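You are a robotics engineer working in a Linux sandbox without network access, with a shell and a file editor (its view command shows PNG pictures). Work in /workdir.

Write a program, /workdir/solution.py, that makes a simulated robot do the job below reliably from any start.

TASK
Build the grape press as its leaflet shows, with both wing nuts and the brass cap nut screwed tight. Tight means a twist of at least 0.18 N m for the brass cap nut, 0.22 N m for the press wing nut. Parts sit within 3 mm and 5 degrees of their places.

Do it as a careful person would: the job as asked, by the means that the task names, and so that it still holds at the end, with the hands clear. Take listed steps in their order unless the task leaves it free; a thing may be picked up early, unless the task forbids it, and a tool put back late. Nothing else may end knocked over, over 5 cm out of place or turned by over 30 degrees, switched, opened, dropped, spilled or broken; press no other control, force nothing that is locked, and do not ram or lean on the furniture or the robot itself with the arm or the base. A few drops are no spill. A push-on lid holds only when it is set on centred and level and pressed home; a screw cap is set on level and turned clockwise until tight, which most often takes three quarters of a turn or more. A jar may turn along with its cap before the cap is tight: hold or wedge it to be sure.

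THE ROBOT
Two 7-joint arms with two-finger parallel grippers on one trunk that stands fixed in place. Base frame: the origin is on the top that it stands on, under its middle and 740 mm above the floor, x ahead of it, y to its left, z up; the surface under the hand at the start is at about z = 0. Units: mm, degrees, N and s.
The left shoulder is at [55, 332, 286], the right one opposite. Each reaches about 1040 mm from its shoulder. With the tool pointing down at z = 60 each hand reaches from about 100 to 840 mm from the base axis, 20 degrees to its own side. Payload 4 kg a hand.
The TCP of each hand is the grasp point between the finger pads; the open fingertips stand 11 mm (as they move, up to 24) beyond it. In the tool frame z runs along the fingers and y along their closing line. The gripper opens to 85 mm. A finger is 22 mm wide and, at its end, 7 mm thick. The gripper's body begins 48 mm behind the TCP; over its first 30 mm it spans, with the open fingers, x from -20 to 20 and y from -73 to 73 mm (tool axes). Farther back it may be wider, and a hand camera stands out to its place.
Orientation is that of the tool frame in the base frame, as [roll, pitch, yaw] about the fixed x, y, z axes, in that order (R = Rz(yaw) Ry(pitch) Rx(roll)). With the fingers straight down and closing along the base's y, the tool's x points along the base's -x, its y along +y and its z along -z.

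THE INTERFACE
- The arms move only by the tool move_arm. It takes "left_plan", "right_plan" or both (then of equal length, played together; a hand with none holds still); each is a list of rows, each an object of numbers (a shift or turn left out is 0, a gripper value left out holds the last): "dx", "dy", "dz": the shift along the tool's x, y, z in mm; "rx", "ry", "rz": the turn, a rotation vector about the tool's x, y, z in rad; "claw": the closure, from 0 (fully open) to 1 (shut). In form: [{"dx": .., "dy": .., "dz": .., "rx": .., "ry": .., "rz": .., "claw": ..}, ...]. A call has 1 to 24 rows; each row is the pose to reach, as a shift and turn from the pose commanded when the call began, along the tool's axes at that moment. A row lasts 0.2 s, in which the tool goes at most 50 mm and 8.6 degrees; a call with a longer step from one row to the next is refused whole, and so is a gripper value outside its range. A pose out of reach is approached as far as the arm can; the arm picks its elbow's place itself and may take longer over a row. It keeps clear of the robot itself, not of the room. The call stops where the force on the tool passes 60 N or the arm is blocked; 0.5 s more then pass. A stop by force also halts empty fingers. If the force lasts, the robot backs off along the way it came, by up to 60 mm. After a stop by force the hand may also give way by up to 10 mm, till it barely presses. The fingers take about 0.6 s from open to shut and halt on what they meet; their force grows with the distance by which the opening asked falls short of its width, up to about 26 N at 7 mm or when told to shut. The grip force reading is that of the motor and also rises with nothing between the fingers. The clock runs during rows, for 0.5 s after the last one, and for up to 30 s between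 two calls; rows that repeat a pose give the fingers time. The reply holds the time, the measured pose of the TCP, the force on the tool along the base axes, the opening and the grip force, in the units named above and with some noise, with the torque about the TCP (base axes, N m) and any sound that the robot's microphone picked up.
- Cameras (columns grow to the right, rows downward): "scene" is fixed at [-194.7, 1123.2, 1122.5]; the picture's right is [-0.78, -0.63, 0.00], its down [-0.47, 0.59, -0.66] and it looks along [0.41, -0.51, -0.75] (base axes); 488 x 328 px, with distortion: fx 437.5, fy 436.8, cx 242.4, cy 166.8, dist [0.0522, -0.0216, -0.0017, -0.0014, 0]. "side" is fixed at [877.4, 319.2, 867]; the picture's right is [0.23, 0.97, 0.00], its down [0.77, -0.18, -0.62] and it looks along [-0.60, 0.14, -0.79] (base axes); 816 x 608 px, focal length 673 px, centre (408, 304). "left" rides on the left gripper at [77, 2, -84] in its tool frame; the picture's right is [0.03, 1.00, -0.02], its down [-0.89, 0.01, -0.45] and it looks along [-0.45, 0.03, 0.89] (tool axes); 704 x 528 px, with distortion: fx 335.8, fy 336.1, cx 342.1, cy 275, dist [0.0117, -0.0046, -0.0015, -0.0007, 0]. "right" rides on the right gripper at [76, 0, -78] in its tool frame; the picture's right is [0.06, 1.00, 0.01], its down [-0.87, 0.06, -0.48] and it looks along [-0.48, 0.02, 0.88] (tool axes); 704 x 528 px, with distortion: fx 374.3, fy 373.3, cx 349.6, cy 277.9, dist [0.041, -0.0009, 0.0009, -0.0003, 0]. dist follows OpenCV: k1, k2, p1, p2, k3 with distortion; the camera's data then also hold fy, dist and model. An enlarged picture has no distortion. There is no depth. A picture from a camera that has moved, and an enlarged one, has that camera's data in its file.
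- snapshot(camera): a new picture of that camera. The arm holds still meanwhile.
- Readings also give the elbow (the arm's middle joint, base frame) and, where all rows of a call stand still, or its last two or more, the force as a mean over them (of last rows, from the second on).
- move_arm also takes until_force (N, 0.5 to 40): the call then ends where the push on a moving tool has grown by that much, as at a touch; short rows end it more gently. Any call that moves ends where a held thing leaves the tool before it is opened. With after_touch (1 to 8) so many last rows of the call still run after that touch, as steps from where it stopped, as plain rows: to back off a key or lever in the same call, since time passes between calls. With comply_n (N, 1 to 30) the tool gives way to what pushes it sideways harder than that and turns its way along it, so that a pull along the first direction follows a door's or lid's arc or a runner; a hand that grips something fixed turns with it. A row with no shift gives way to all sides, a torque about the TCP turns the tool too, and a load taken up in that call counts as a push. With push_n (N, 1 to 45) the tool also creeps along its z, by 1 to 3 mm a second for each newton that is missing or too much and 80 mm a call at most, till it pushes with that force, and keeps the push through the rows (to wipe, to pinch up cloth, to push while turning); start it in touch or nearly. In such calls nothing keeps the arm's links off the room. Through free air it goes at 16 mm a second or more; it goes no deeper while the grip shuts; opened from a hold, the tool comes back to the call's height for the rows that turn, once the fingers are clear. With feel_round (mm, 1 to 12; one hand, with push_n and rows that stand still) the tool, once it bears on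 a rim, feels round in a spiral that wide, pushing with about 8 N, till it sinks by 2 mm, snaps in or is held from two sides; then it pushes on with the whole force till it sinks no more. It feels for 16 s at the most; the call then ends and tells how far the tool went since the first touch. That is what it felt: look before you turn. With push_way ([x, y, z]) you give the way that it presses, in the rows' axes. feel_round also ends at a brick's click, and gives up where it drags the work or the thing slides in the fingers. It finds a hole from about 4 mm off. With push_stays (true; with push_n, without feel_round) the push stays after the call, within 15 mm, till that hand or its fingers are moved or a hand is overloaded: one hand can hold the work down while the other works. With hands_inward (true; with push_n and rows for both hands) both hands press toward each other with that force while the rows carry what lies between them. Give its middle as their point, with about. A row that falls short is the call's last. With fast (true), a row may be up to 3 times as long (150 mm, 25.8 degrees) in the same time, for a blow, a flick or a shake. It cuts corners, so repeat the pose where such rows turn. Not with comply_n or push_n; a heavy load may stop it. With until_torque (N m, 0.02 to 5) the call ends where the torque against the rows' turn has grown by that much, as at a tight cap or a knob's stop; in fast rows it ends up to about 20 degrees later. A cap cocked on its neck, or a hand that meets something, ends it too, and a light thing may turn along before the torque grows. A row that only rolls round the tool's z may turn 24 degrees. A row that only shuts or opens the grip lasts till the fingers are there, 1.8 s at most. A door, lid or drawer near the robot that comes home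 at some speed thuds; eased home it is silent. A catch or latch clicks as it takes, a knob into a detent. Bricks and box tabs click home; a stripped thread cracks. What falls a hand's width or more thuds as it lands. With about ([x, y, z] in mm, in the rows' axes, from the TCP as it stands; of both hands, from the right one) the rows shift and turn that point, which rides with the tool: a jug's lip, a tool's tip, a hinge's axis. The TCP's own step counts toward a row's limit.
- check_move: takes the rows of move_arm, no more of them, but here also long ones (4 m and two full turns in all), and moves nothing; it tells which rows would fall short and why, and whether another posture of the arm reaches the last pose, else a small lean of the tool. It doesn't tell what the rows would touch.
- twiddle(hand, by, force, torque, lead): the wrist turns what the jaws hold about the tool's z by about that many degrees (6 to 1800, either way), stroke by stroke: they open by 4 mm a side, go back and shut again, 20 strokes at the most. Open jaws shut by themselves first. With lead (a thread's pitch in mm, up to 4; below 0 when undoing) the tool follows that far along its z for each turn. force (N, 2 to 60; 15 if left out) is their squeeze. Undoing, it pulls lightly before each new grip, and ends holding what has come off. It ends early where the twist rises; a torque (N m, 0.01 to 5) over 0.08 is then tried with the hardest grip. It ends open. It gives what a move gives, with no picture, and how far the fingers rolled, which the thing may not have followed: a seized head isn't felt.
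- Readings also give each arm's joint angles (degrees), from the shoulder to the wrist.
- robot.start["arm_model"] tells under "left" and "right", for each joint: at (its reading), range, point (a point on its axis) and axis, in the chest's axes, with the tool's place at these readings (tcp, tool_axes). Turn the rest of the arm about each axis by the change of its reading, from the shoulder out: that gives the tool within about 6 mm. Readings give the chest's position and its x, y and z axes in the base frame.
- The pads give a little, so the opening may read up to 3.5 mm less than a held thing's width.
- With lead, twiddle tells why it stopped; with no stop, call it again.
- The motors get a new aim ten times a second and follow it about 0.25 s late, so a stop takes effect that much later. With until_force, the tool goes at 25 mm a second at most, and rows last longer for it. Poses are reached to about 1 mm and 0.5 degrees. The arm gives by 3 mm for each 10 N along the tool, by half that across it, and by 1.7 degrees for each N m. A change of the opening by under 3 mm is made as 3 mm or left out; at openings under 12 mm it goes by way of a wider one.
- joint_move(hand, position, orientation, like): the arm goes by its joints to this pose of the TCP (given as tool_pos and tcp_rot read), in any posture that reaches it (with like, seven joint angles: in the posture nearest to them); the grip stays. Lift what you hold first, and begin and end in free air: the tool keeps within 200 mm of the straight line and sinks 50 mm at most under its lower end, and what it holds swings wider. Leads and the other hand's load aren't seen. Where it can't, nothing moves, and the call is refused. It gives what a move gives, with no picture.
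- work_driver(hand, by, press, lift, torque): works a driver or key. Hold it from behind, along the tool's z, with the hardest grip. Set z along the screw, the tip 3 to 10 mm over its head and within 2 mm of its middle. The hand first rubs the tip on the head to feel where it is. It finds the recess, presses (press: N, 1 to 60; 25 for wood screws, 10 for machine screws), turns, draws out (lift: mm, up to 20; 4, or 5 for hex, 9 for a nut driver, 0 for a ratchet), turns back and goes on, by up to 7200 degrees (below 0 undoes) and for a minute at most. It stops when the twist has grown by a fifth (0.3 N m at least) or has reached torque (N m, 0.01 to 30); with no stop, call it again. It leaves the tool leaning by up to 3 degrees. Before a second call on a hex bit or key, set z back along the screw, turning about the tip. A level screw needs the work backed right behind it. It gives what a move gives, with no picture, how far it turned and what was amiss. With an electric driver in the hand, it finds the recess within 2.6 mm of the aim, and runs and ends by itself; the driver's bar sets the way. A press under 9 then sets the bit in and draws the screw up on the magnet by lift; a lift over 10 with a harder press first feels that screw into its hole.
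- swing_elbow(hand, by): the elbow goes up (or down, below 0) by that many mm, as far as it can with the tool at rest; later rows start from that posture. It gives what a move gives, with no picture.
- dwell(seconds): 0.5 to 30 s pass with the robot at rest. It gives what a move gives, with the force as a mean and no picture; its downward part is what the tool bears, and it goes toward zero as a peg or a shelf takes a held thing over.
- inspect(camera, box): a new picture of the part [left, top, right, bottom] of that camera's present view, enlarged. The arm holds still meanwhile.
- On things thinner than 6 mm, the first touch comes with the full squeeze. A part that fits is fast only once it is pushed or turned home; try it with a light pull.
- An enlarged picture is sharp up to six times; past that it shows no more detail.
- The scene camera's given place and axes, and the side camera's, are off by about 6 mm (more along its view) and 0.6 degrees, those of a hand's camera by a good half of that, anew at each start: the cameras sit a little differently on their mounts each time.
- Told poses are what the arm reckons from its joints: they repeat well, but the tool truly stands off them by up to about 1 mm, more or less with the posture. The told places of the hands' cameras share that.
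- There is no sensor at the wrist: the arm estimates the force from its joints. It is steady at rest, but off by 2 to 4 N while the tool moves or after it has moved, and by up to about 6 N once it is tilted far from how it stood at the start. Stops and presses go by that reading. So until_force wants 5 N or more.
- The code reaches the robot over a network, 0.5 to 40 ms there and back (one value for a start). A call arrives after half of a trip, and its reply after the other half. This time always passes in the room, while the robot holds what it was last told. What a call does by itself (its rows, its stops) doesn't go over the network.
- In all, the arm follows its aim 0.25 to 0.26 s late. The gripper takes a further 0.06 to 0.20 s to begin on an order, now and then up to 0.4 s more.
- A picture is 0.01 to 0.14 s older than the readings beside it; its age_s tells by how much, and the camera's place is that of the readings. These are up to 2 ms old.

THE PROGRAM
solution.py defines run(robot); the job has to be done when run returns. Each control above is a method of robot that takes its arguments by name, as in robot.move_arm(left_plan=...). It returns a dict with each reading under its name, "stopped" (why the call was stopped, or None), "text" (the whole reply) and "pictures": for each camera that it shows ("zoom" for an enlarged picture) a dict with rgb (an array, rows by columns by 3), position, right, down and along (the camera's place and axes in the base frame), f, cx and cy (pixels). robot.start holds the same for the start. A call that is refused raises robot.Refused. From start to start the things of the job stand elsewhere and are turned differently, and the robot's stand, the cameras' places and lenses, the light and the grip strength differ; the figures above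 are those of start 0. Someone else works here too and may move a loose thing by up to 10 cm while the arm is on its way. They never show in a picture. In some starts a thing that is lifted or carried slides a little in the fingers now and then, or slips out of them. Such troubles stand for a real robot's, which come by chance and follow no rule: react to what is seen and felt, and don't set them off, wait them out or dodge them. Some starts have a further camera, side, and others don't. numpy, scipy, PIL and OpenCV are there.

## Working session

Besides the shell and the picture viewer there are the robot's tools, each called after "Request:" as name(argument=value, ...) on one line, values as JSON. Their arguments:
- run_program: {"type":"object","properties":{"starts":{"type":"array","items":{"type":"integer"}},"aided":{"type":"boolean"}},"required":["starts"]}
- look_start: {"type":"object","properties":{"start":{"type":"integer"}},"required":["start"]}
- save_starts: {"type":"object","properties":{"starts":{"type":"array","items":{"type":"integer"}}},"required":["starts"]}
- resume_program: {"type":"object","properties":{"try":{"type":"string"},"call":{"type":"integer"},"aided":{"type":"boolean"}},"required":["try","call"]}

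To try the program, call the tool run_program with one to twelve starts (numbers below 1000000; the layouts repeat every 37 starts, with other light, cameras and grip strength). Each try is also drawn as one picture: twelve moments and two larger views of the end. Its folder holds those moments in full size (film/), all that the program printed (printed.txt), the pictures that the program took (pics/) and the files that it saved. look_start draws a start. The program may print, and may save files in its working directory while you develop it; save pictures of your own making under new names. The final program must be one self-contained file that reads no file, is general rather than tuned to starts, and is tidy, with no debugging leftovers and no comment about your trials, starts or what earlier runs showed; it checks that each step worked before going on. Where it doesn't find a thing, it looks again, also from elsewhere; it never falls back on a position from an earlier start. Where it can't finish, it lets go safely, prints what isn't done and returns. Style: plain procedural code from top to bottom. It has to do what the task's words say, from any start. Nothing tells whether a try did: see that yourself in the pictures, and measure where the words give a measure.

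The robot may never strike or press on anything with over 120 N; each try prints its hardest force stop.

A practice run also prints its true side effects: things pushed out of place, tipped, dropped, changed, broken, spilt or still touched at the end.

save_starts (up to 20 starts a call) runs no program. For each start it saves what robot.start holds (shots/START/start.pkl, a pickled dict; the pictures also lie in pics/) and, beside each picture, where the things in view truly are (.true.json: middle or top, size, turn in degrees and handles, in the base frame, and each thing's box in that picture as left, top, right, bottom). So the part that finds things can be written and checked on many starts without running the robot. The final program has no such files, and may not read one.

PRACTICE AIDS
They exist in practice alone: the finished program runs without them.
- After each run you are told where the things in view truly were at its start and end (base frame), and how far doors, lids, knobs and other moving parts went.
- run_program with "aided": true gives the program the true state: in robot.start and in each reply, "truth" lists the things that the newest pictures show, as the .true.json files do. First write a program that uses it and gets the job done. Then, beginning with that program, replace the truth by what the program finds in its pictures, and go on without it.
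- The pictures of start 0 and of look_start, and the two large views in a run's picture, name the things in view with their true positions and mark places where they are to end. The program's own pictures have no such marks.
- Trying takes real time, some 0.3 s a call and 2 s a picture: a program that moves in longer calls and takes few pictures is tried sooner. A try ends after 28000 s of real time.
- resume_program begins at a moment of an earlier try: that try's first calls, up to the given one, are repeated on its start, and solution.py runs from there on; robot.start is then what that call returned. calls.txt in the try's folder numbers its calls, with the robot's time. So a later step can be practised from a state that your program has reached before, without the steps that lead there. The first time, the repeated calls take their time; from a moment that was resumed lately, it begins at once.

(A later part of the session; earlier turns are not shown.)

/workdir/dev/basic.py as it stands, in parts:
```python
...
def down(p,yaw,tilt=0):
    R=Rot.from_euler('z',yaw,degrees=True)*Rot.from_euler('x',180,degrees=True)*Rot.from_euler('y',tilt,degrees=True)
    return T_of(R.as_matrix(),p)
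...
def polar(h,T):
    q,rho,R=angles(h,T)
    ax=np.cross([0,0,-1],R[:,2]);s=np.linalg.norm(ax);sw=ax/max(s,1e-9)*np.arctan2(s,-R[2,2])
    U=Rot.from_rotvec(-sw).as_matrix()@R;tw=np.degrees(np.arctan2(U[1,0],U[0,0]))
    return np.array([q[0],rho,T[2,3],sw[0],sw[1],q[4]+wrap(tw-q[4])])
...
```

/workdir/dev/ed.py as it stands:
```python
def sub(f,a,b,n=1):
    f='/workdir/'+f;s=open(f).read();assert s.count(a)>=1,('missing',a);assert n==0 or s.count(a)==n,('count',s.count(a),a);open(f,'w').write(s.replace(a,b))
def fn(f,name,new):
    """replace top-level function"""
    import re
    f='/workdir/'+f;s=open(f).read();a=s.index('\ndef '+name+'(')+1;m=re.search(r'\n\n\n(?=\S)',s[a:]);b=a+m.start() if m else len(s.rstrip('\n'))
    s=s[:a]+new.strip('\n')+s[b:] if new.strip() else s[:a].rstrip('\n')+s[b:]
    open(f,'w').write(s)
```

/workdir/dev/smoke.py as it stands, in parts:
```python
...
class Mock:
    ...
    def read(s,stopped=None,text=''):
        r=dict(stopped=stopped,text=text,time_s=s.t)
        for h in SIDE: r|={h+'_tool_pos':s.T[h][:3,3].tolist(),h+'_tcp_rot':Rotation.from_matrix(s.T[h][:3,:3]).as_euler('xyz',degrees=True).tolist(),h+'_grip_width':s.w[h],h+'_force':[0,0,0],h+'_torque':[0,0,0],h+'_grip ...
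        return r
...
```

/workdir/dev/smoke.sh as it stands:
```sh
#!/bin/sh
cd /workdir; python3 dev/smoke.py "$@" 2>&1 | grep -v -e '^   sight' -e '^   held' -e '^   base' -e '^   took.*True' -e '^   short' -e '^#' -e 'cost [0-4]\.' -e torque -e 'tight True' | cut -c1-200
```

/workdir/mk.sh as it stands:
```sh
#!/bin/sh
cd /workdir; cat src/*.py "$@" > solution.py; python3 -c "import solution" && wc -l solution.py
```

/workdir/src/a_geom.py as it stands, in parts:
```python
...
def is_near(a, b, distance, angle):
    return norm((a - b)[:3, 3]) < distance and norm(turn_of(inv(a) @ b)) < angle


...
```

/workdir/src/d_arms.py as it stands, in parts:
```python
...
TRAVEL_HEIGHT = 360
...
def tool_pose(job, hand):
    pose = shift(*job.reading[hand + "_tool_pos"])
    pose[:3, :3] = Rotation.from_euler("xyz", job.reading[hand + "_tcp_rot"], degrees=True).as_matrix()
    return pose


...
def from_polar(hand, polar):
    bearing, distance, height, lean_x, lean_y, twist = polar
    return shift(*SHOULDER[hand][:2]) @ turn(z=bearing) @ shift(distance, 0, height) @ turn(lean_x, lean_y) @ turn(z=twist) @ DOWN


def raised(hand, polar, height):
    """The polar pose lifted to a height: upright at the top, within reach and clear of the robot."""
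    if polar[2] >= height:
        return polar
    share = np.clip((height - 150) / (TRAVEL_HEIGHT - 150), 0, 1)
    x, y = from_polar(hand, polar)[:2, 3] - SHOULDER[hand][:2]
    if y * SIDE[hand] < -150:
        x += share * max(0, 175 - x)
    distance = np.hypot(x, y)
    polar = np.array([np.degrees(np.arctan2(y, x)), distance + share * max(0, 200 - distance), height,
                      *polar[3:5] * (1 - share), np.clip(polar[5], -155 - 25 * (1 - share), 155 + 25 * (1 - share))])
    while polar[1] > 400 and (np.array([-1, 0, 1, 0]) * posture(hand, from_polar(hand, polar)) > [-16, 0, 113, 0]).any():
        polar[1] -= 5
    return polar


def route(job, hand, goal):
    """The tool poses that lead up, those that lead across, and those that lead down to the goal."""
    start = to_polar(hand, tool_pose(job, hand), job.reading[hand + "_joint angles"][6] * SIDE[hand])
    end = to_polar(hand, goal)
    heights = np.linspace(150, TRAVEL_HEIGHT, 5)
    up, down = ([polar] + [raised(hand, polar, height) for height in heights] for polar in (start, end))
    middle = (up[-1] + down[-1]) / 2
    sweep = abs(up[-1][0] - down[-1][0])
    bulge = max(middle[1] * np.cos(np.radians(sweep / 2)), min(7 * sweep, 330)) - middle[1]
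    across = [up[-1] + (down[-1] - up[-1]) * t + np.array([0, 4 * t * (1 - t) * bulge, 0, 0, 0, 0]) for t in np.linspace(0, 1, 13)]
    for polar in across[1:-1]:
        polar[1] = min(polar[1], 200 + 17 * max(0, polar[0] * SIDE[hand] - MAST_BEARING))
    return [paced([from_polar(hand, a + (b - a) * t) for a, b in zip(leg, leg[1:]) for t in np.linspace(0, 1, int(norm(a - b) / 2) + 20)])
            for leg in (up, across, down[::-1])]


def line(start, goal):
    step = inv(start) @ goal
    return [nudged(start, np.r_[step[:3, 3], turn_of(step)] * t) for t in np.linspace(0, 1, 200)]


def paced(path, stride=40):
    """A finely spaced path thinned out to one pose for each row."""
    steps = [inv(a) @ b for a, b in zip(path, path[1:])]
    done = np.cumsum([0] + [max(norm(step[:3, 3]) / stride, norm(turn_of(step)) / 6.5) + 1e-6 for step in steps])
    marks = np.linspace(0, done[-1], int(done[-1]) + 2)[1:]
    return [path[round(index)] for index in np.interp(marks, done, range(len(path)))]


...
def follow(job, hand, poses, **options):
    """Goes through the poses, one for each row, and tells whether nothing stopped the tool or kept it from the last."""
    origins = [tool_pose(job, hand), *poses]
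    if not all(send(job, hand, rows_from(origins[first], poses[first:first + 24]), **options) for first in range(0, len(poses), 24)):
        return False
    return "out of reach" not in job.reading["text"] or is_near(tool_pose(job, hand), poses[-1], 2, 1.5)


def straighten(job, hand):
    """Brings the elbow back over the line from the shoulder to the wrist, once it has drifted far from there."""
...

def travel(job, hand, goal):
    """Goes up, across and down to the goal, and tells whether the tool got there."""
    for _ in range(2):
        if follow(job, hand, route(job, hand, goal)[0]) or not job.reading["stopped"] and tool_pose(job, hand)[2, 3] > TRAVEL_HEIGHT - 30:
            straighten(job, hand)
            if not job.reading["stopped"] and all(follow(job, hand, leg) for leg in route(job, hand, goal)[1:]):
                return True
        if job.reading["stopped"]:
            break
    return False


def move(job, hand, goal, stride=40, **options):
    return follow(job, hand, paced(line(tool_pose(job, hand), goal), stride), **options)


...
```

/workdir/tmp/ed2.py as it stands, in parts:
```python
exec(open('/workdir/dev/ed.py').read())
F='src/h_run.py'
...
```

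```bash
cd /workdir && python3 - <<'E'
exec(open('dev/ed.py').read())
D='src/d_arms.py'
sub(D,'if polar[2] >= height:','if polar[2] > height - 5:')
sub(D,'''    return [paced([from_polar(hand, a + (b - a) * t) for a, b in zip(leg, leg[1:]) for t in np.linspace(0, 1, int(norm(a - b) / 2) + 20)])
            for leg in (up, across, down[::-1])]''','''    return [paced([from_polar(hand, polar) for a, b in zip(leg, leg[1:]) for polar in np.linspace(a, b, int(norm(a - b)) + 2)])
            for leg in (up, across, down[::-1]) if norm(leg[0] - leg[-1]) > 0]''')
sub(D,'"""The tool poses that lead up, those that lead across, and those that lead down to the goal."""','"""The legs of the way to the goal, each a list of tool poses: up if need be, across, and down if need be."""')
fn(D,'travel','''
def travel(job, hand, goal):
    """Goes up, across and down to the goal, and tells whether the tool got there."""
    for _ in range(2):
        for leg in route(job, hand, goal):
            if tool_pose(job, hand)[2, 3] > TRAVEL_HEIGHT - 40:
                straighten(job, hand)
            if not follow(job, hand, leg):
                break
        else:
            return True
        if job.reading["stopped"]:
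            break
    return False
''')
sub(D,'''    origins = [tool_pose(job, hand), *poses]
''','''    if not is_near(tool_pose(job, hand), poses[0], 49, 8.5):
        poses = paced(line(tool_pose(job, hand), poses[0])) + poses[1:]
    origins = [tool_pose(job, hand), *poses]
''')
E
./mk.sh dev/x_log.py; time dev/smoke.sh 024_start0,024_start3,024_start9,024_start18,016_start5 | cut -d' ' -f4-
```

```text
1377 solution.py

TAKE stave (389.6 728.8 14.6 y-38.2 l0.9) left cost 6.8 w 9 tool (391.8 728.9 106.6 y141.6 l9.7) -> (221.1 446.7 118.4 y-87.9 l10.0)
TAKE stave (413.9 758.9 14.5 y-40.7 l1.1) left cost 5.2 w 9 tool (414.3 760.6 105.0 y-40.7 l1.1) -> (230.2 476.4 116.8 y56.1 l0.0)
TAKE washer (145.1 397.0 -1.3 y-0.0 l0.0) left cost 23.1 w 23 tool (140.6 404.8 24.9 y120.0 l45.0) -> (250.2 530.4 187.4 y-29.9 l45.0)
TAKE wing nut (45.9 218.8 -1.3 y12.4 l0.0) left cost 11.4 w 44 tool (46.9 214.2 25.7 y-77.6 l32.0) -> (449.8 201.1 25.6 y90.0 l32.0)
TAKE cap nut (41.5 246.7 -1.4 y-0.1 l0.0) right cost 17.5 w 24 tool (41.3 245.3 26.5 y-100.1 l20.0) -> (449.5 195.0 26.5 y-100.0 l20.0)
LIMIT right [  87.   -5.   47. -163.] (86.1 245.4 198.5 y-104.5 l15.4)


TAKE strainer (-17.4 439.3 0.1 y-0.2 l0.0) left cost 10.2 w 14 tool (-20.1 444.0 32.2 y119.8 l32.0) -> (177.5 558.9 60.3 y-10.1 l32.0)
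TAKE stave (33.5 735.5 10.1 y-87.0 l0.2) left cost 6.1 w 10 tool (33.6 737.8 106.2 y93.0 l10.1) -> (137.0 515.1 124.4 y143.9 l10.0)
TAKE washer (95.1 213.3 -1.1 y0.0 l0.0) right cost 10.1 w 24 tool (99.0 211.9 26.5 y160.0 l32.0) -> (173.4 456.2 198.7 y109.9 l32.0)
TAKE washer (157.3 340.0 -1.1 y0.0 l0.0) left cost 12.5 w 24 tool (161.2 338.5 26.5 y-20.0 l32.0) -> (169.6 662.7 198.7 y129.9 l32.0)
TAKE wing nut (178.7 288.9 -1.1 y0.5 l0.0) left cost 10.3 w 22 tool (183.0 289.0 27.4 y0.5 l32.0) -> (372.1 539.1 27.4 y90.0 l32.0)
TAKE wing nut (-20.2 250.4 -1.1 y-13.6 l0.0) left cost 18.8 w 22 tool (-29.0 252.5 26.0 y166.3 l45.0) -> (347.1 543.9 26.0 y90.0 l45.0)
TAKE cap nut (209.3 395.3 -1.1 y0.0 l0.0) left cost 5.6 w 25 tool (210.8 395.3 26.8 y0.0 l20.0) -> (372.4 536.3 26.9 y80.0 l20.0)

TAKE wing nut (72.3 -229.5 -1.7 y23.5 l0.0) left cost 6.7 w 47 tool (71.2 -227.0 24.8 y113.5 l20.0) -> (381.3 77.2 24.8 y-45.0 l20.0)
TAKE wing nut (126.1 -396.7 -1.7 y38.9 l0.0) right cost 12.0 w 47 tool (129.0 -400.4 25.0 y-51.1 l32.0) -> (382.7 75.9 25.1 y-45.0 l32.0)
TAKE cap nut (143.9 -289.0 -1.8 y-0.0 l0.0) left cost 5.7 w 25 tool (145.4 -288.5 26.2 y20.0 l20.0) -> (405.8 54.7 26.2 y20.0 l20.0)

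real	1m17.351s
user	1m16.561s
sys	0m0.087s
```

```bash
cd /workdir && ls && wc -l src/* solution.py && cat mk.sh
```

```text
dev
mk.sh
mont.py
pics
runs
shots
solution.py
src
start0
tmp
    69 src/a_geom.py
   107 src/b_shapes.py
   107 src/c_parts.py
   187 src/d_arms.py
   183 src/e_vision.py
   243 src/f_survey.py
   138 src/g_plan.py
   269 src/h_run.py
  1377 solution.py
  2680 total
#!/bin/sh
cd /workdir; cat src/*.py "$@" > solution.py; python3 -c "import solution" && wc -l solution.py
```

```bash
cd /workdir && cat src/h_run.py && cat dev/x_log.py
```

```text
# ---------------------------------------------------------------- keeping track of the parts

ON_SEAT = (2, 2, 1.5, 1.5, 1.5, 3)


def middle_of(job, name, pose):
    return apply(sized(job, pose), SHAPES[name].points.mean(0))


def close_look(job, hand, name, pose):
    return look(job, hand, middle_of(job, name, pose), max(60 if name == "stave" else 45, PARTS[name].radius + 20))


def sight(job, hand, part, spread=None):
    """A close look at a part; tells whether it was seen near its known pose, and corrects that."""
    facts, screens = PARTS[part.name], bodies(job, but=[part])
    picture = close_look(job, hand, part.name, part.pose)
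    spread = spread or (IN_RACK if part.name == "stave" else ON_TABLE)
    found = locate(job, picture, part.name, part.pose, 6 if part.name == "stave" else 12, 90 if facts.lookalike else 12, spread, 2, screens)
    best = best_of([fit_round(job, picture, part.name, part.pose, np.minimum(spread, (2, 2, 2, 2, 2, 8)), screens)] + found)
    if best.score > facts.sure:
        part.pose = best.pose @ turn(z=180 * (abs(yaw_of(inv(part.pose) @ best.pose)) > 90))
    return best.score > facts.sure


def sight_held(job, plan):
    """Measures how the part sits in the fingers; it may have slid along the pads and swung between them."""
    name, hand = plan.part.name, plan.hand
    picture = close_look(job, hand, name, tool_pose(job, hand) @ plan.held)
    firm = 2 if name == "hoop" else 0.5
    spread = (2, 2, 2, *((firm, 3) if abs(plan.grasp.tool[1, 1]) > 0.7 else (3, firm)), 8 if name == "wing nut" else 2)
    best = fit_round(job, picture, name, picture.tool @ plan.held, spread)
    if best.score < PARTS[name].sure + 0.2:
        pinch = shift(z=fingertip(plan.grasp.width) - 6)
        for x, z, angle in itertools.product((-5, 0, 5), (0, 5, 10), (-16, -8, 0, 8, 16)):
            slid = fit(job, picture, name, picture.tool @ pinch @ shift(x, 0, z) @ turn(y=angle) @ inv(pinch) @ plan.held, spread, 2)
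            if slid.score > best.score + 0.03:
                best = slid
    if best.score > 0.6 * PARTS[name].sure:
        plan.held = inv(picture.tool) @ best.pose
    return best.score > 0.6 * PARTS[name].sure


def move_base(job, pose):
    """Notes the base's pose, and with it the poses of the parts that sit on it."""
    for thing in job.things:
        if thing.seat is not None:
            thing.pose = placed_on(job, pose, thing.seat)


def sight_base(job, plan):
    """Measures the base's pose from where the hand is now."""
    picture = look(job, plan.hand, apply(job.base.pose, (0, 0, 60)), 140)
    screens = bodies(job, but=[job.base, plan.part]) + [(SHAPES[plan.part.name], sized(job, picture.tool @ plan.held))]
    best = fit(job, picture, "base", job.base.pose, (1, 1, 0.3, 0.02, 0.02, 0.3), 2, screens)
    if best.score > PARTS["base"].sure:
        move_base(job, best.pose)
    return best.score > PARTS["base"].sure


def find_again(job, part):
    """Looks for a part that is not where it was, in ever wider circles."""
    others = [thing for thing in job.things if thing is not part]
    for radius in (130, 300, 600):
        for picture in sweep(job, np.r_[part.pose[:2, 3], job.base.pose[2, 3]], radius):
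            for sighting in sightings_in(job, picture, part.name):
                if not is_taken(job, sighting.pose, others):
                    part.pose = sighting.pose
                    return
    raise Stuck(f"the {part.name} is lost")


# ---------------------------------------------------------------- handling parts

def holds(job, plan):
    return max(plan.grasp.width - 4, 2) < opening(job, plan.hand) < plan.grasp.width + 3


def take(job, plan):
    """Picks the part up, if it still lies where it was planned for."""
    hand, part = plan.hand, plan.part
    plan.source = part.pose
    if visit(job, hand, part.pose @ plan.grasp.tool @ shift(z=-HOVER)):
        set_opening(job, hand, 85)
        if not sight(job, hand, part):
            find_again(job, part)
            return False
        if not is_near(plan.source, part.pose, 6, 8):
            return False
        tool = part.pose @ plan.grasp.tool
        set_opening(job, hand, plan.grasp.open)
        if move(job, hand, tool @ shift(z=-35)) and move(job, hand, tool, 5, until_force=12):
            plan.source, plan.held = part.pose, inv(tool_pose(job, hand)) @ part.pose
            if sight_held(job, plan) and is_near(tool_pose(job, hand) @ plan.held, part.pose, 5, 10):
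                set_opening(job, hand, 0)
                if holds(job, plan):
                    move(job, hand, shift(z=40) @ tool_pose(job, hand), 12)
                    return holds(job, plan)
                set_opening(job, hand, plan.grasp.open)
        move(job, hand, tool @ shift(z=-HOVER))
    job.failed.append((hand, part.pose @ plan.grasp.tool))
    return False


def lower(job, plan, goal, lead):
    """Lowers the held part till it bears on something, eases off, and tells how far it stays above the goal.

    The hoop is twisted to and fro on its way, or it would jam on the staves."""
    hand, tool = plan.hand, goal @ inv(plan.held)
    if not move(job, hand, shift(z=lead + 5) @ tool, 12):
        return UNFIT
    twisted = plan.part.name == "hoop" and plan.seat is not None
    heights = np.linspace(lead + 5, -1.5, 97 if twisted else int(lead / 3) + 4)
    path = [shift(z=z) @ goal @ turn(z=3 * twisted * np.sin(np.pi * row / 3)) @ inv(plan.held) for row, z in enumerate(heights)]
    if follow(job, hand, path[1:], until_force=12):
        here = tool_pose(job, hand)
        follow(job, hand, [shift(z=here[2, 3] - path[-1][2, 3]) @ here])
    return tool_pose(job, hand)[2, 3] - tool[2, 3]


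def insert(job, plan):
    """Carries the held part to the press and tells whether it went down onto its seat, or a nut onto its thread."""
    hand, name = plan.hand, plan.part.name
    lead, on_base = PARTS[name].lead * job.size, inv(job.base.pose) @ plan.goal
    for go, aside in zip((travel, move, move, move, move), ((0, 0), (0, 1.5), (0, -1.5), (1.5, 0), (-1.5, 0))):
        arrived = go(job, hand, shift(z=lead + 25) @ job.base.pose @ on_base @ inv(plan.held))
        if not (arrived and holds(job, plan) and sight_held(job, plan)):
            break
        sight_base(job, plan)
        plan.goal = job.base.pose @ on_base
        if lower(job, plan, plan.goal @ shift(*aside), lead) < (lead if "nut" in name else 3):
            return holds(job, plan)
    return False


def set_down(job, plan, place):
    """Carries the held part to a place on the table or in the rack, and lowers it there."""
    plan.seat, plan.goal = None, place
    if travel(job, plan.hand, shift(z=45) @ place @ inv(plan.held)) and holds(job, plan):
        sight_held(job, plan)
        lower(job, plan, place, 22 if plan.part.name == "stave" else 5)


def let_go(job, plan):
    """Opens the fingers and backs off. The part is taken to be where it was held, or on the table below if it fell."""
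    hand, part = plan.hand, plan.part
    part.pose = tool_pose(job, hand) @ plan.held
    if is_near(part.pose, plan.goal, 30, 360):
        part.pose = plan.goal @ turn(z=yaw_of(inv(plan.goal) @ part.pose))
    else:
        part.pose = shift(*part.pose[:2, 3], job.base.pose[2, 3]) @ turn(z=yaw_of(part.pose))
    set_opening(job, hand, max(plan.grasp.open, opening(job, hand)))
    if tool_pose(job, hand)[2, 3] < TRAVEL_HEIGHT - HOVER:
        move(job, hand, tool_pose(job, hand) @ shift(z=-HOVER), 25)


def screw_wing_nut(job, plan):
    """Turns the held wing nut down by half turns. It is tight when the torque rises with its wings against the pads."""
    hand, held = plan.hand, plan.held
    held = turn(z=-wrap(yaw_of(held), 180)) @ shift(*-held[:3, 3]) @ held
    held[:3, 3] = plan.held[:3, 3]
    first, begin, stops = tool_pose(job, hand) @ held, 0, 0
    nut = first
    for _ in range(26):
        angles = np.linspace(0, min(180, 225 - begin), 25)[1:]
        rows = [{"rz": float(np.radians(angle)), "dz": float(STUD_PITCH * angle / 360)} for angle in angles]
        pushing = {"push_n": 6} if nut[2, 3] > first[2, 3] - 1 else {}
        ran = send(job, hand, rows, about=held[:3, 3].tolist(), until_torque=0.6, **pushing)
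        set_opening(job, hand, 62)
        picture = look(job, hand, nut[:3, 3], 45)
        unslipped = picture.tool @ held
        best = best_of(fit(job, picture, "wing nut", unslipped @ turn(z=lag), (2, 2, 2, 1, 1, 8), 1.5) for lag in range(-24, 57, 8))
        if best.score < PARTS["wing nut"].sure:
            return False
        nut, plan.held = best.pose, inv(picture.tool) @ best.pose
        stops = stops + 1 if not ran and yaw_of(inv(unslipped) @ nut) > 24 else 0
        if stops == 2:
            return True
        start = shift(*first[:2, 3], nut[2, 3]) @ turn(z=yaw_of(first))
        now, begin = wrap(yaw_of(inv(unslipped) @ start) - 105) + 105, wrap(yaw_of(inv(nut) @ start) - 75, 180) + 75
        way_back = [start @ turn(z=-angle) @ inv(held) for angle in np.linspace(now, begin, 12)]
        follow(job, hand, way_back, fast=True)
        follow(job, hand, way_back[-1:])
        set_opening(job, hand, 0)
    return False


def screw_cap_nut(job, plan):
    """Turns the held cap nut down and tells whether the torque rose."""
    for _ in range(6):
        job.reading = job.robot.twiddle(hand=plan.hand, by=1080, force=20, torque=0.35, lead=SPINDLE_PITCH)
        if "torque asked" in (job.reading["stopped"] or ""):
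            return True
    return False


def mount(job, name, seat):
    """Puts a part on its seat, and tries again till it is seen to sit there."""
    for _ in range(10):
        plan = plan_for(job, name, seat)
        if not take(job, plan):
            continue
        part = plan.part
        if plan.seat is None:
            set_down(job, plan, plan.goal)
        elif not insert(job, plan) and holds(job, plan):
            job.failed.append((plan.hand, plan.goal @ plan.grasp.tool))
            set_down(job, plan, plan.source)
        screw = {"wing nut": screw_wing_nut, "cap nut": screw_cap_nut}.get(name)
        tight = not screw or plan.seat is not None and holds(job, plan) and screw(job, plan)
        let_go(job, plan)
        if not sight(job, plan.hand, part, None if plan.seat is None else ON_SEAT):
            find_again(job, part)
        elif plan.seat is not None and tight:
            middle = shift(*SHAPES[name].points.mean(0))
            if is_near(part.pose @ middle, plan.goal @ turn(z=yaw_of(inv(plan.goal) @ part.pose) * bool(screw)) @ middle, 3, 5):
                part.seat = inv(sized(job, job.base.pose)) @ sized(job, plan.goal @ turn(z=yaw_of(inv(plan.goal) @ part.pose)))
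                return
            if screw:
                raise Stuck(f"the {name} is tight but not on its seat")
    raise Stuck(f"the {name} could not be fitted")


# ---------------------------------------------------------------- the job

def new_job(robot):
    job = Record(robot=robot, reading=robot.start, cameras={}, size=1.0, things=[], views_used=[], failed=[],
                 base=Record(name="base", pose=None, seat=np.eye(4)))
    for hand in SIDE:
        shot = robot.start["pictures"][hand]
        told = inv(tool_pose(job, hand)) @ camera_pose(shot)
        job.cameras[hand] = Record(told=told, mount=told, focal=shot["f"], centre=np.array([shot["cx"], shot["cy"]]),
                                   frame=np.array(shot["rgb"].shape[1::-1]))
    job.hand = min(SIDE, key=lambda hand: tool_pose(job, hand)[1, 3] * SIDE[hand])
    return job


def steps(job):
    """The parts and their seats in the leaflet's order. The slots that are hardest to get at are filled first."""
    def stretch(seat):
        return abs(min(apart(placed_on(job, job.base.pose, seat), shift(*shoulder)) for shoulder in SHOULDER.values()) - 480)

    slots = [turn(z=36 * slot) @ shift(SLOT_RADIUS, 0, FLOOR) @ turn(z=90) for slot in range(10)]
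    return ([("strainer", shift(z=FLOOR))]
            + [("stave", slot) for slot in slots[::5] + sorted(slots[1:5] + slots[6:], key=stretch, reverse=True)]
            + [("hoop", shift(z=117)), ("crossbar", shift(z=116))]
            + [("washer", shift(side * POST, 0, 176)) for side in (1, -1)]
            + [("wing nut", shift(side * POST, 0, 184)) for side in (1, -1)]
            + [("handle", shift(z=194)), ("cap nut", shift(z=208))])


def run(robot):
    job = new_job(robot)
    try:
        for _ in range(3):
            find_base(job)
            if calibrate(job):
                break
        else:
            raise Stuck("the base could not be measured")
        survey(job)
        find_staves(job)
        for name, seat in steps(job):
            mount(job, name, seat)
    except Stuck as reason:
        print("Not done:", reason)
    for hand in sorted(SIDE, key=lambda hand: hand != job.hand):
        park(job, hand)

# ======== dev logging
import time as _t, pickle as _pk
np.set_printoptions(suppress=True,linewidth=200,precision=2)
_L=Record(n=0,pics=[],fits=[],t0=_t.time(),job=None,depth=0,calls=0)
def _ps(T): return '(%.1f %.1f %.1f y%.1f l%.1f)'%(*T[:3,3],yaw_of(T),lean_of(T) if T[2,2]>-.3 else 180-lean_of(T))
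def _wrap(name,after=None,before=None):
    if name not in globals(): return
    f=globals()[name]
    def g(*a,**k):
        if before: before(*a,**k)
        r=f(*a,**k)
        if after: after(r,*a,**k)
        return r
    globals()[name]=g
def _pic(p,job,hand,frame):
    p.n=_L.n;_L.n+=1;_L.pics.append(dict(hand=hand,tool=p.tool,pose=p.pose,w=opening(job,hand),size=job.size,things=[(t.name,t.pose.copy()) for t in job.things]))
_wrap('take_picture',_pic)
_wrap('fit',lambda r,job,p,name,guess,spread,*a,**k:_L.fits.append((p.n,name,guess,r.pose,r.score,r.share,job.size,spread)))
def _send(r,job,hand,rows,**k):
    if not r or 'out of reach' in job.reading['text']: print('   !send c%d t%.1f'%(_L.calls,job.reading['time_s']),hand,len(rows),*k,(job.reading['stopped'] or '').split(';')[0][11:90].replace(' (%s hand)'%hand,'').replace('the force on the tool changed by as much as was asked','touch').replace('the torque grew by the amount asked','torque'),*[l.split('can:')[1] for l in job.reading['text'].split('\n') if 'out of reach' in l],_ps(tool_pose(job,hand)),np.round(job.reading[hand+'_joint angles']).astype(int) if 'out of reach' in job.reading['text'] else '')
_wrap('send',_send)
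def _st(job): return '[t%.0f w%.0f p%d]'%(job.reading['time_s'],_t.time()-_L.t0,_L.n)
_wrap('new_job',lambda r,*a:setattr(_L,'job',r))
_wrap('find_base',lambda r,job:print(_st(job),'base',_ps(job.base.pose),job.size))
_wrap('least_squares',lambda r,*a,**k:print('  calib n',len(r.fun)//6-2,'rms',np.sqrt((r.fun[:-12].reshape(-1,6)**2).mean(0)),r.x))
_wrap('calibrate',lambda r,job:print(_st(job),'calibrated',r,_ps(job.base.pose),'%.4f'%job.size))
_wrap('survey',lambda r,job:print(_st(job),'survey','leaflet',_ps(job.leaflet),*[t.name+_ps(t.pose) for t in job.things]))
_wrap('find_staves',lambda r,job:print(_st(job),'staves',*[_ps(t.pose) for t in job.things if t.name=='stave']))
def _tk(job,plan): print(_st(job),'TAKE',plan.part.name,_ps(plan.part.pose),plan.hand,'cost %.1f w %.0f'%(plan.cost,plan.grasp.width),'tool',_ps(plan.part.pose@plan.grasp.tool),'->',_ps(plan.goal@plan.grasp.tool))
_wrap('take',lambda r,job,plan:print('   took t%.1f'%job.reading['time_s'],r,'w %.1f'%(opening(job,plan.hand)-plan.grasp.width),job.reading[plan.hand+'_gripper_force'],job.reading[plan.hand+'_force']),_tk)
def _best(name): return max([f for f in _L.fits if f[0]==_L.n-1 and f[1]==name],key=lambda f:f[4])
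def _d(A,B): E=inv(A)@B;return '%s %s'%(E[:3,3].round(1),turn_of(E).round(1))
_wrap('sight',lambda r,job,hand,part,*a:print('   sight p%d'%(_L.n-1),r,'%.2f'%_best(part.name)[4],_d(_L.was,_best(part.name)[3])),lambda job,hand,part,*a:setattr(_L,'was',part.pose))
_wrap('sight_held',lambda r,job,plan:print('   held p%d %.2f'%(_L.n-1,_best(plan.part.name)[4]),_d(_L.was,plan.held),'w %.1f'%(opening(job,plan.hand)-plan.grasp.width)),lambda job,plan:setattr(_L,'was',plan.held))
_wrap('sight_base',lambda r,job,plan:print('   base p%d %.2f sh %.2f'%(_L.n-1,*_best('base')[4:6]),_d(_L.was,job.base.pose)),lambda job,plan:setattr(_L,'was',job.base.pose))
_wrap('find_again',lambda r,job,part:print(_st(job),'  found again',part.name,_ps(part.pose)))
_L.snaps=[];_L.moves=[];_L.sounds=[]
def _dump(j): return {k:v for k,v in vars(j).items() if k not in('robot','reading')}
def _snap(job,name,*a): print('#%d call %d %s'%(len(_L.snaps),_L.calls,name));_L.snaps.append((_L.calls,_pk.dumps(_dump(job))))
_wrap('mount',None,_snap)
_wrap('screw_cap_nut',lambda r,job,plan:print('   tight',r,job.reading['stopped']))
def _sw(r,job,plan):
    o=[]
    for n in range(_L.n0,_L.n):
        F=[f for f in _L.fits if f[0]==n];b=max(F,key=lambda f:f[4]);o.append('%.1f/%d/%d'%((b[3][2,3]-job.base.pose[2,3])/job.size-184,yaw_of(inv(F[3][2])@b[3]),b[4]*100))
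    print('   tight',r,*o)
_wrap('screw_wing_nut',_sw,lambda job,plan:setattr(_L,'n0',_L.n))
_wrap('lower',lambda r,job,plan,goal,lead:print('   short %.1f'%r,(tool_pose(job,plan.hand)-goal@inv(plan.held))[:2,3].round(1)))
def _sr(r,job,hand):
    if abs(_L.q[2])>=65: print('   straighten',hand,_ps(tool_pose(job,hand)),np.round(_L.q).astype(int),np.round(job.reading[hand+'_joint angles']).astype(int),job.reading['stopped'],'%.1fs'%(job.reading['time_s']-_L.tq))
_wrap('straighten',_sr,lambda job,hand:(setattr(_L,'q',job.reading[hand+'_joint angles']),setattr(_L,'tq',job.reading['time_s'])))
_wrap('follow',lambda r,job,hand,poses,**k:_L.moves.append((hand,len(poses),k,r,_L.from_,poses[-1],tool_pose(job,hand),job.reading[hand+'_force'],_L.n)),lambda job,hand,poses,**k:setattr(_L,'from_',tool_pose(job,hand)))
class _R:
    def __init__(s,r): s.r=r;s.start=r.start;s.Refused=r.Refused
    def __getattr__(s,n):
        f=getattr(s.r,n)
        def g(**k):
            _L.calls+=1
            try: o=f(**k)
            except s.Refused as e: print('   refused',n,e);raise
            for l in o['text'].split('\n'):
                if 'sound' in l or 'thud' in l or 'crack' in l or 'microph' in l: print('   ~call',_L.calls,l)
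            return o
        return g
_run=run
def run(robot):
    try: _run(_R(robot))
    except Exception:
        import traceback;print('CRASH',traceback.format_exc()[-900:])
    finally:
        j=_L.job
        _pk.dump(dict(pics=_L.pics,fits=_L.fits,job=_dump(j),snaps=_L.snaps,moves=_L.moves,calls=_L.calls),open('log.pkl','wb'))
        print(_st(j),'END');print(' '*3000)
```

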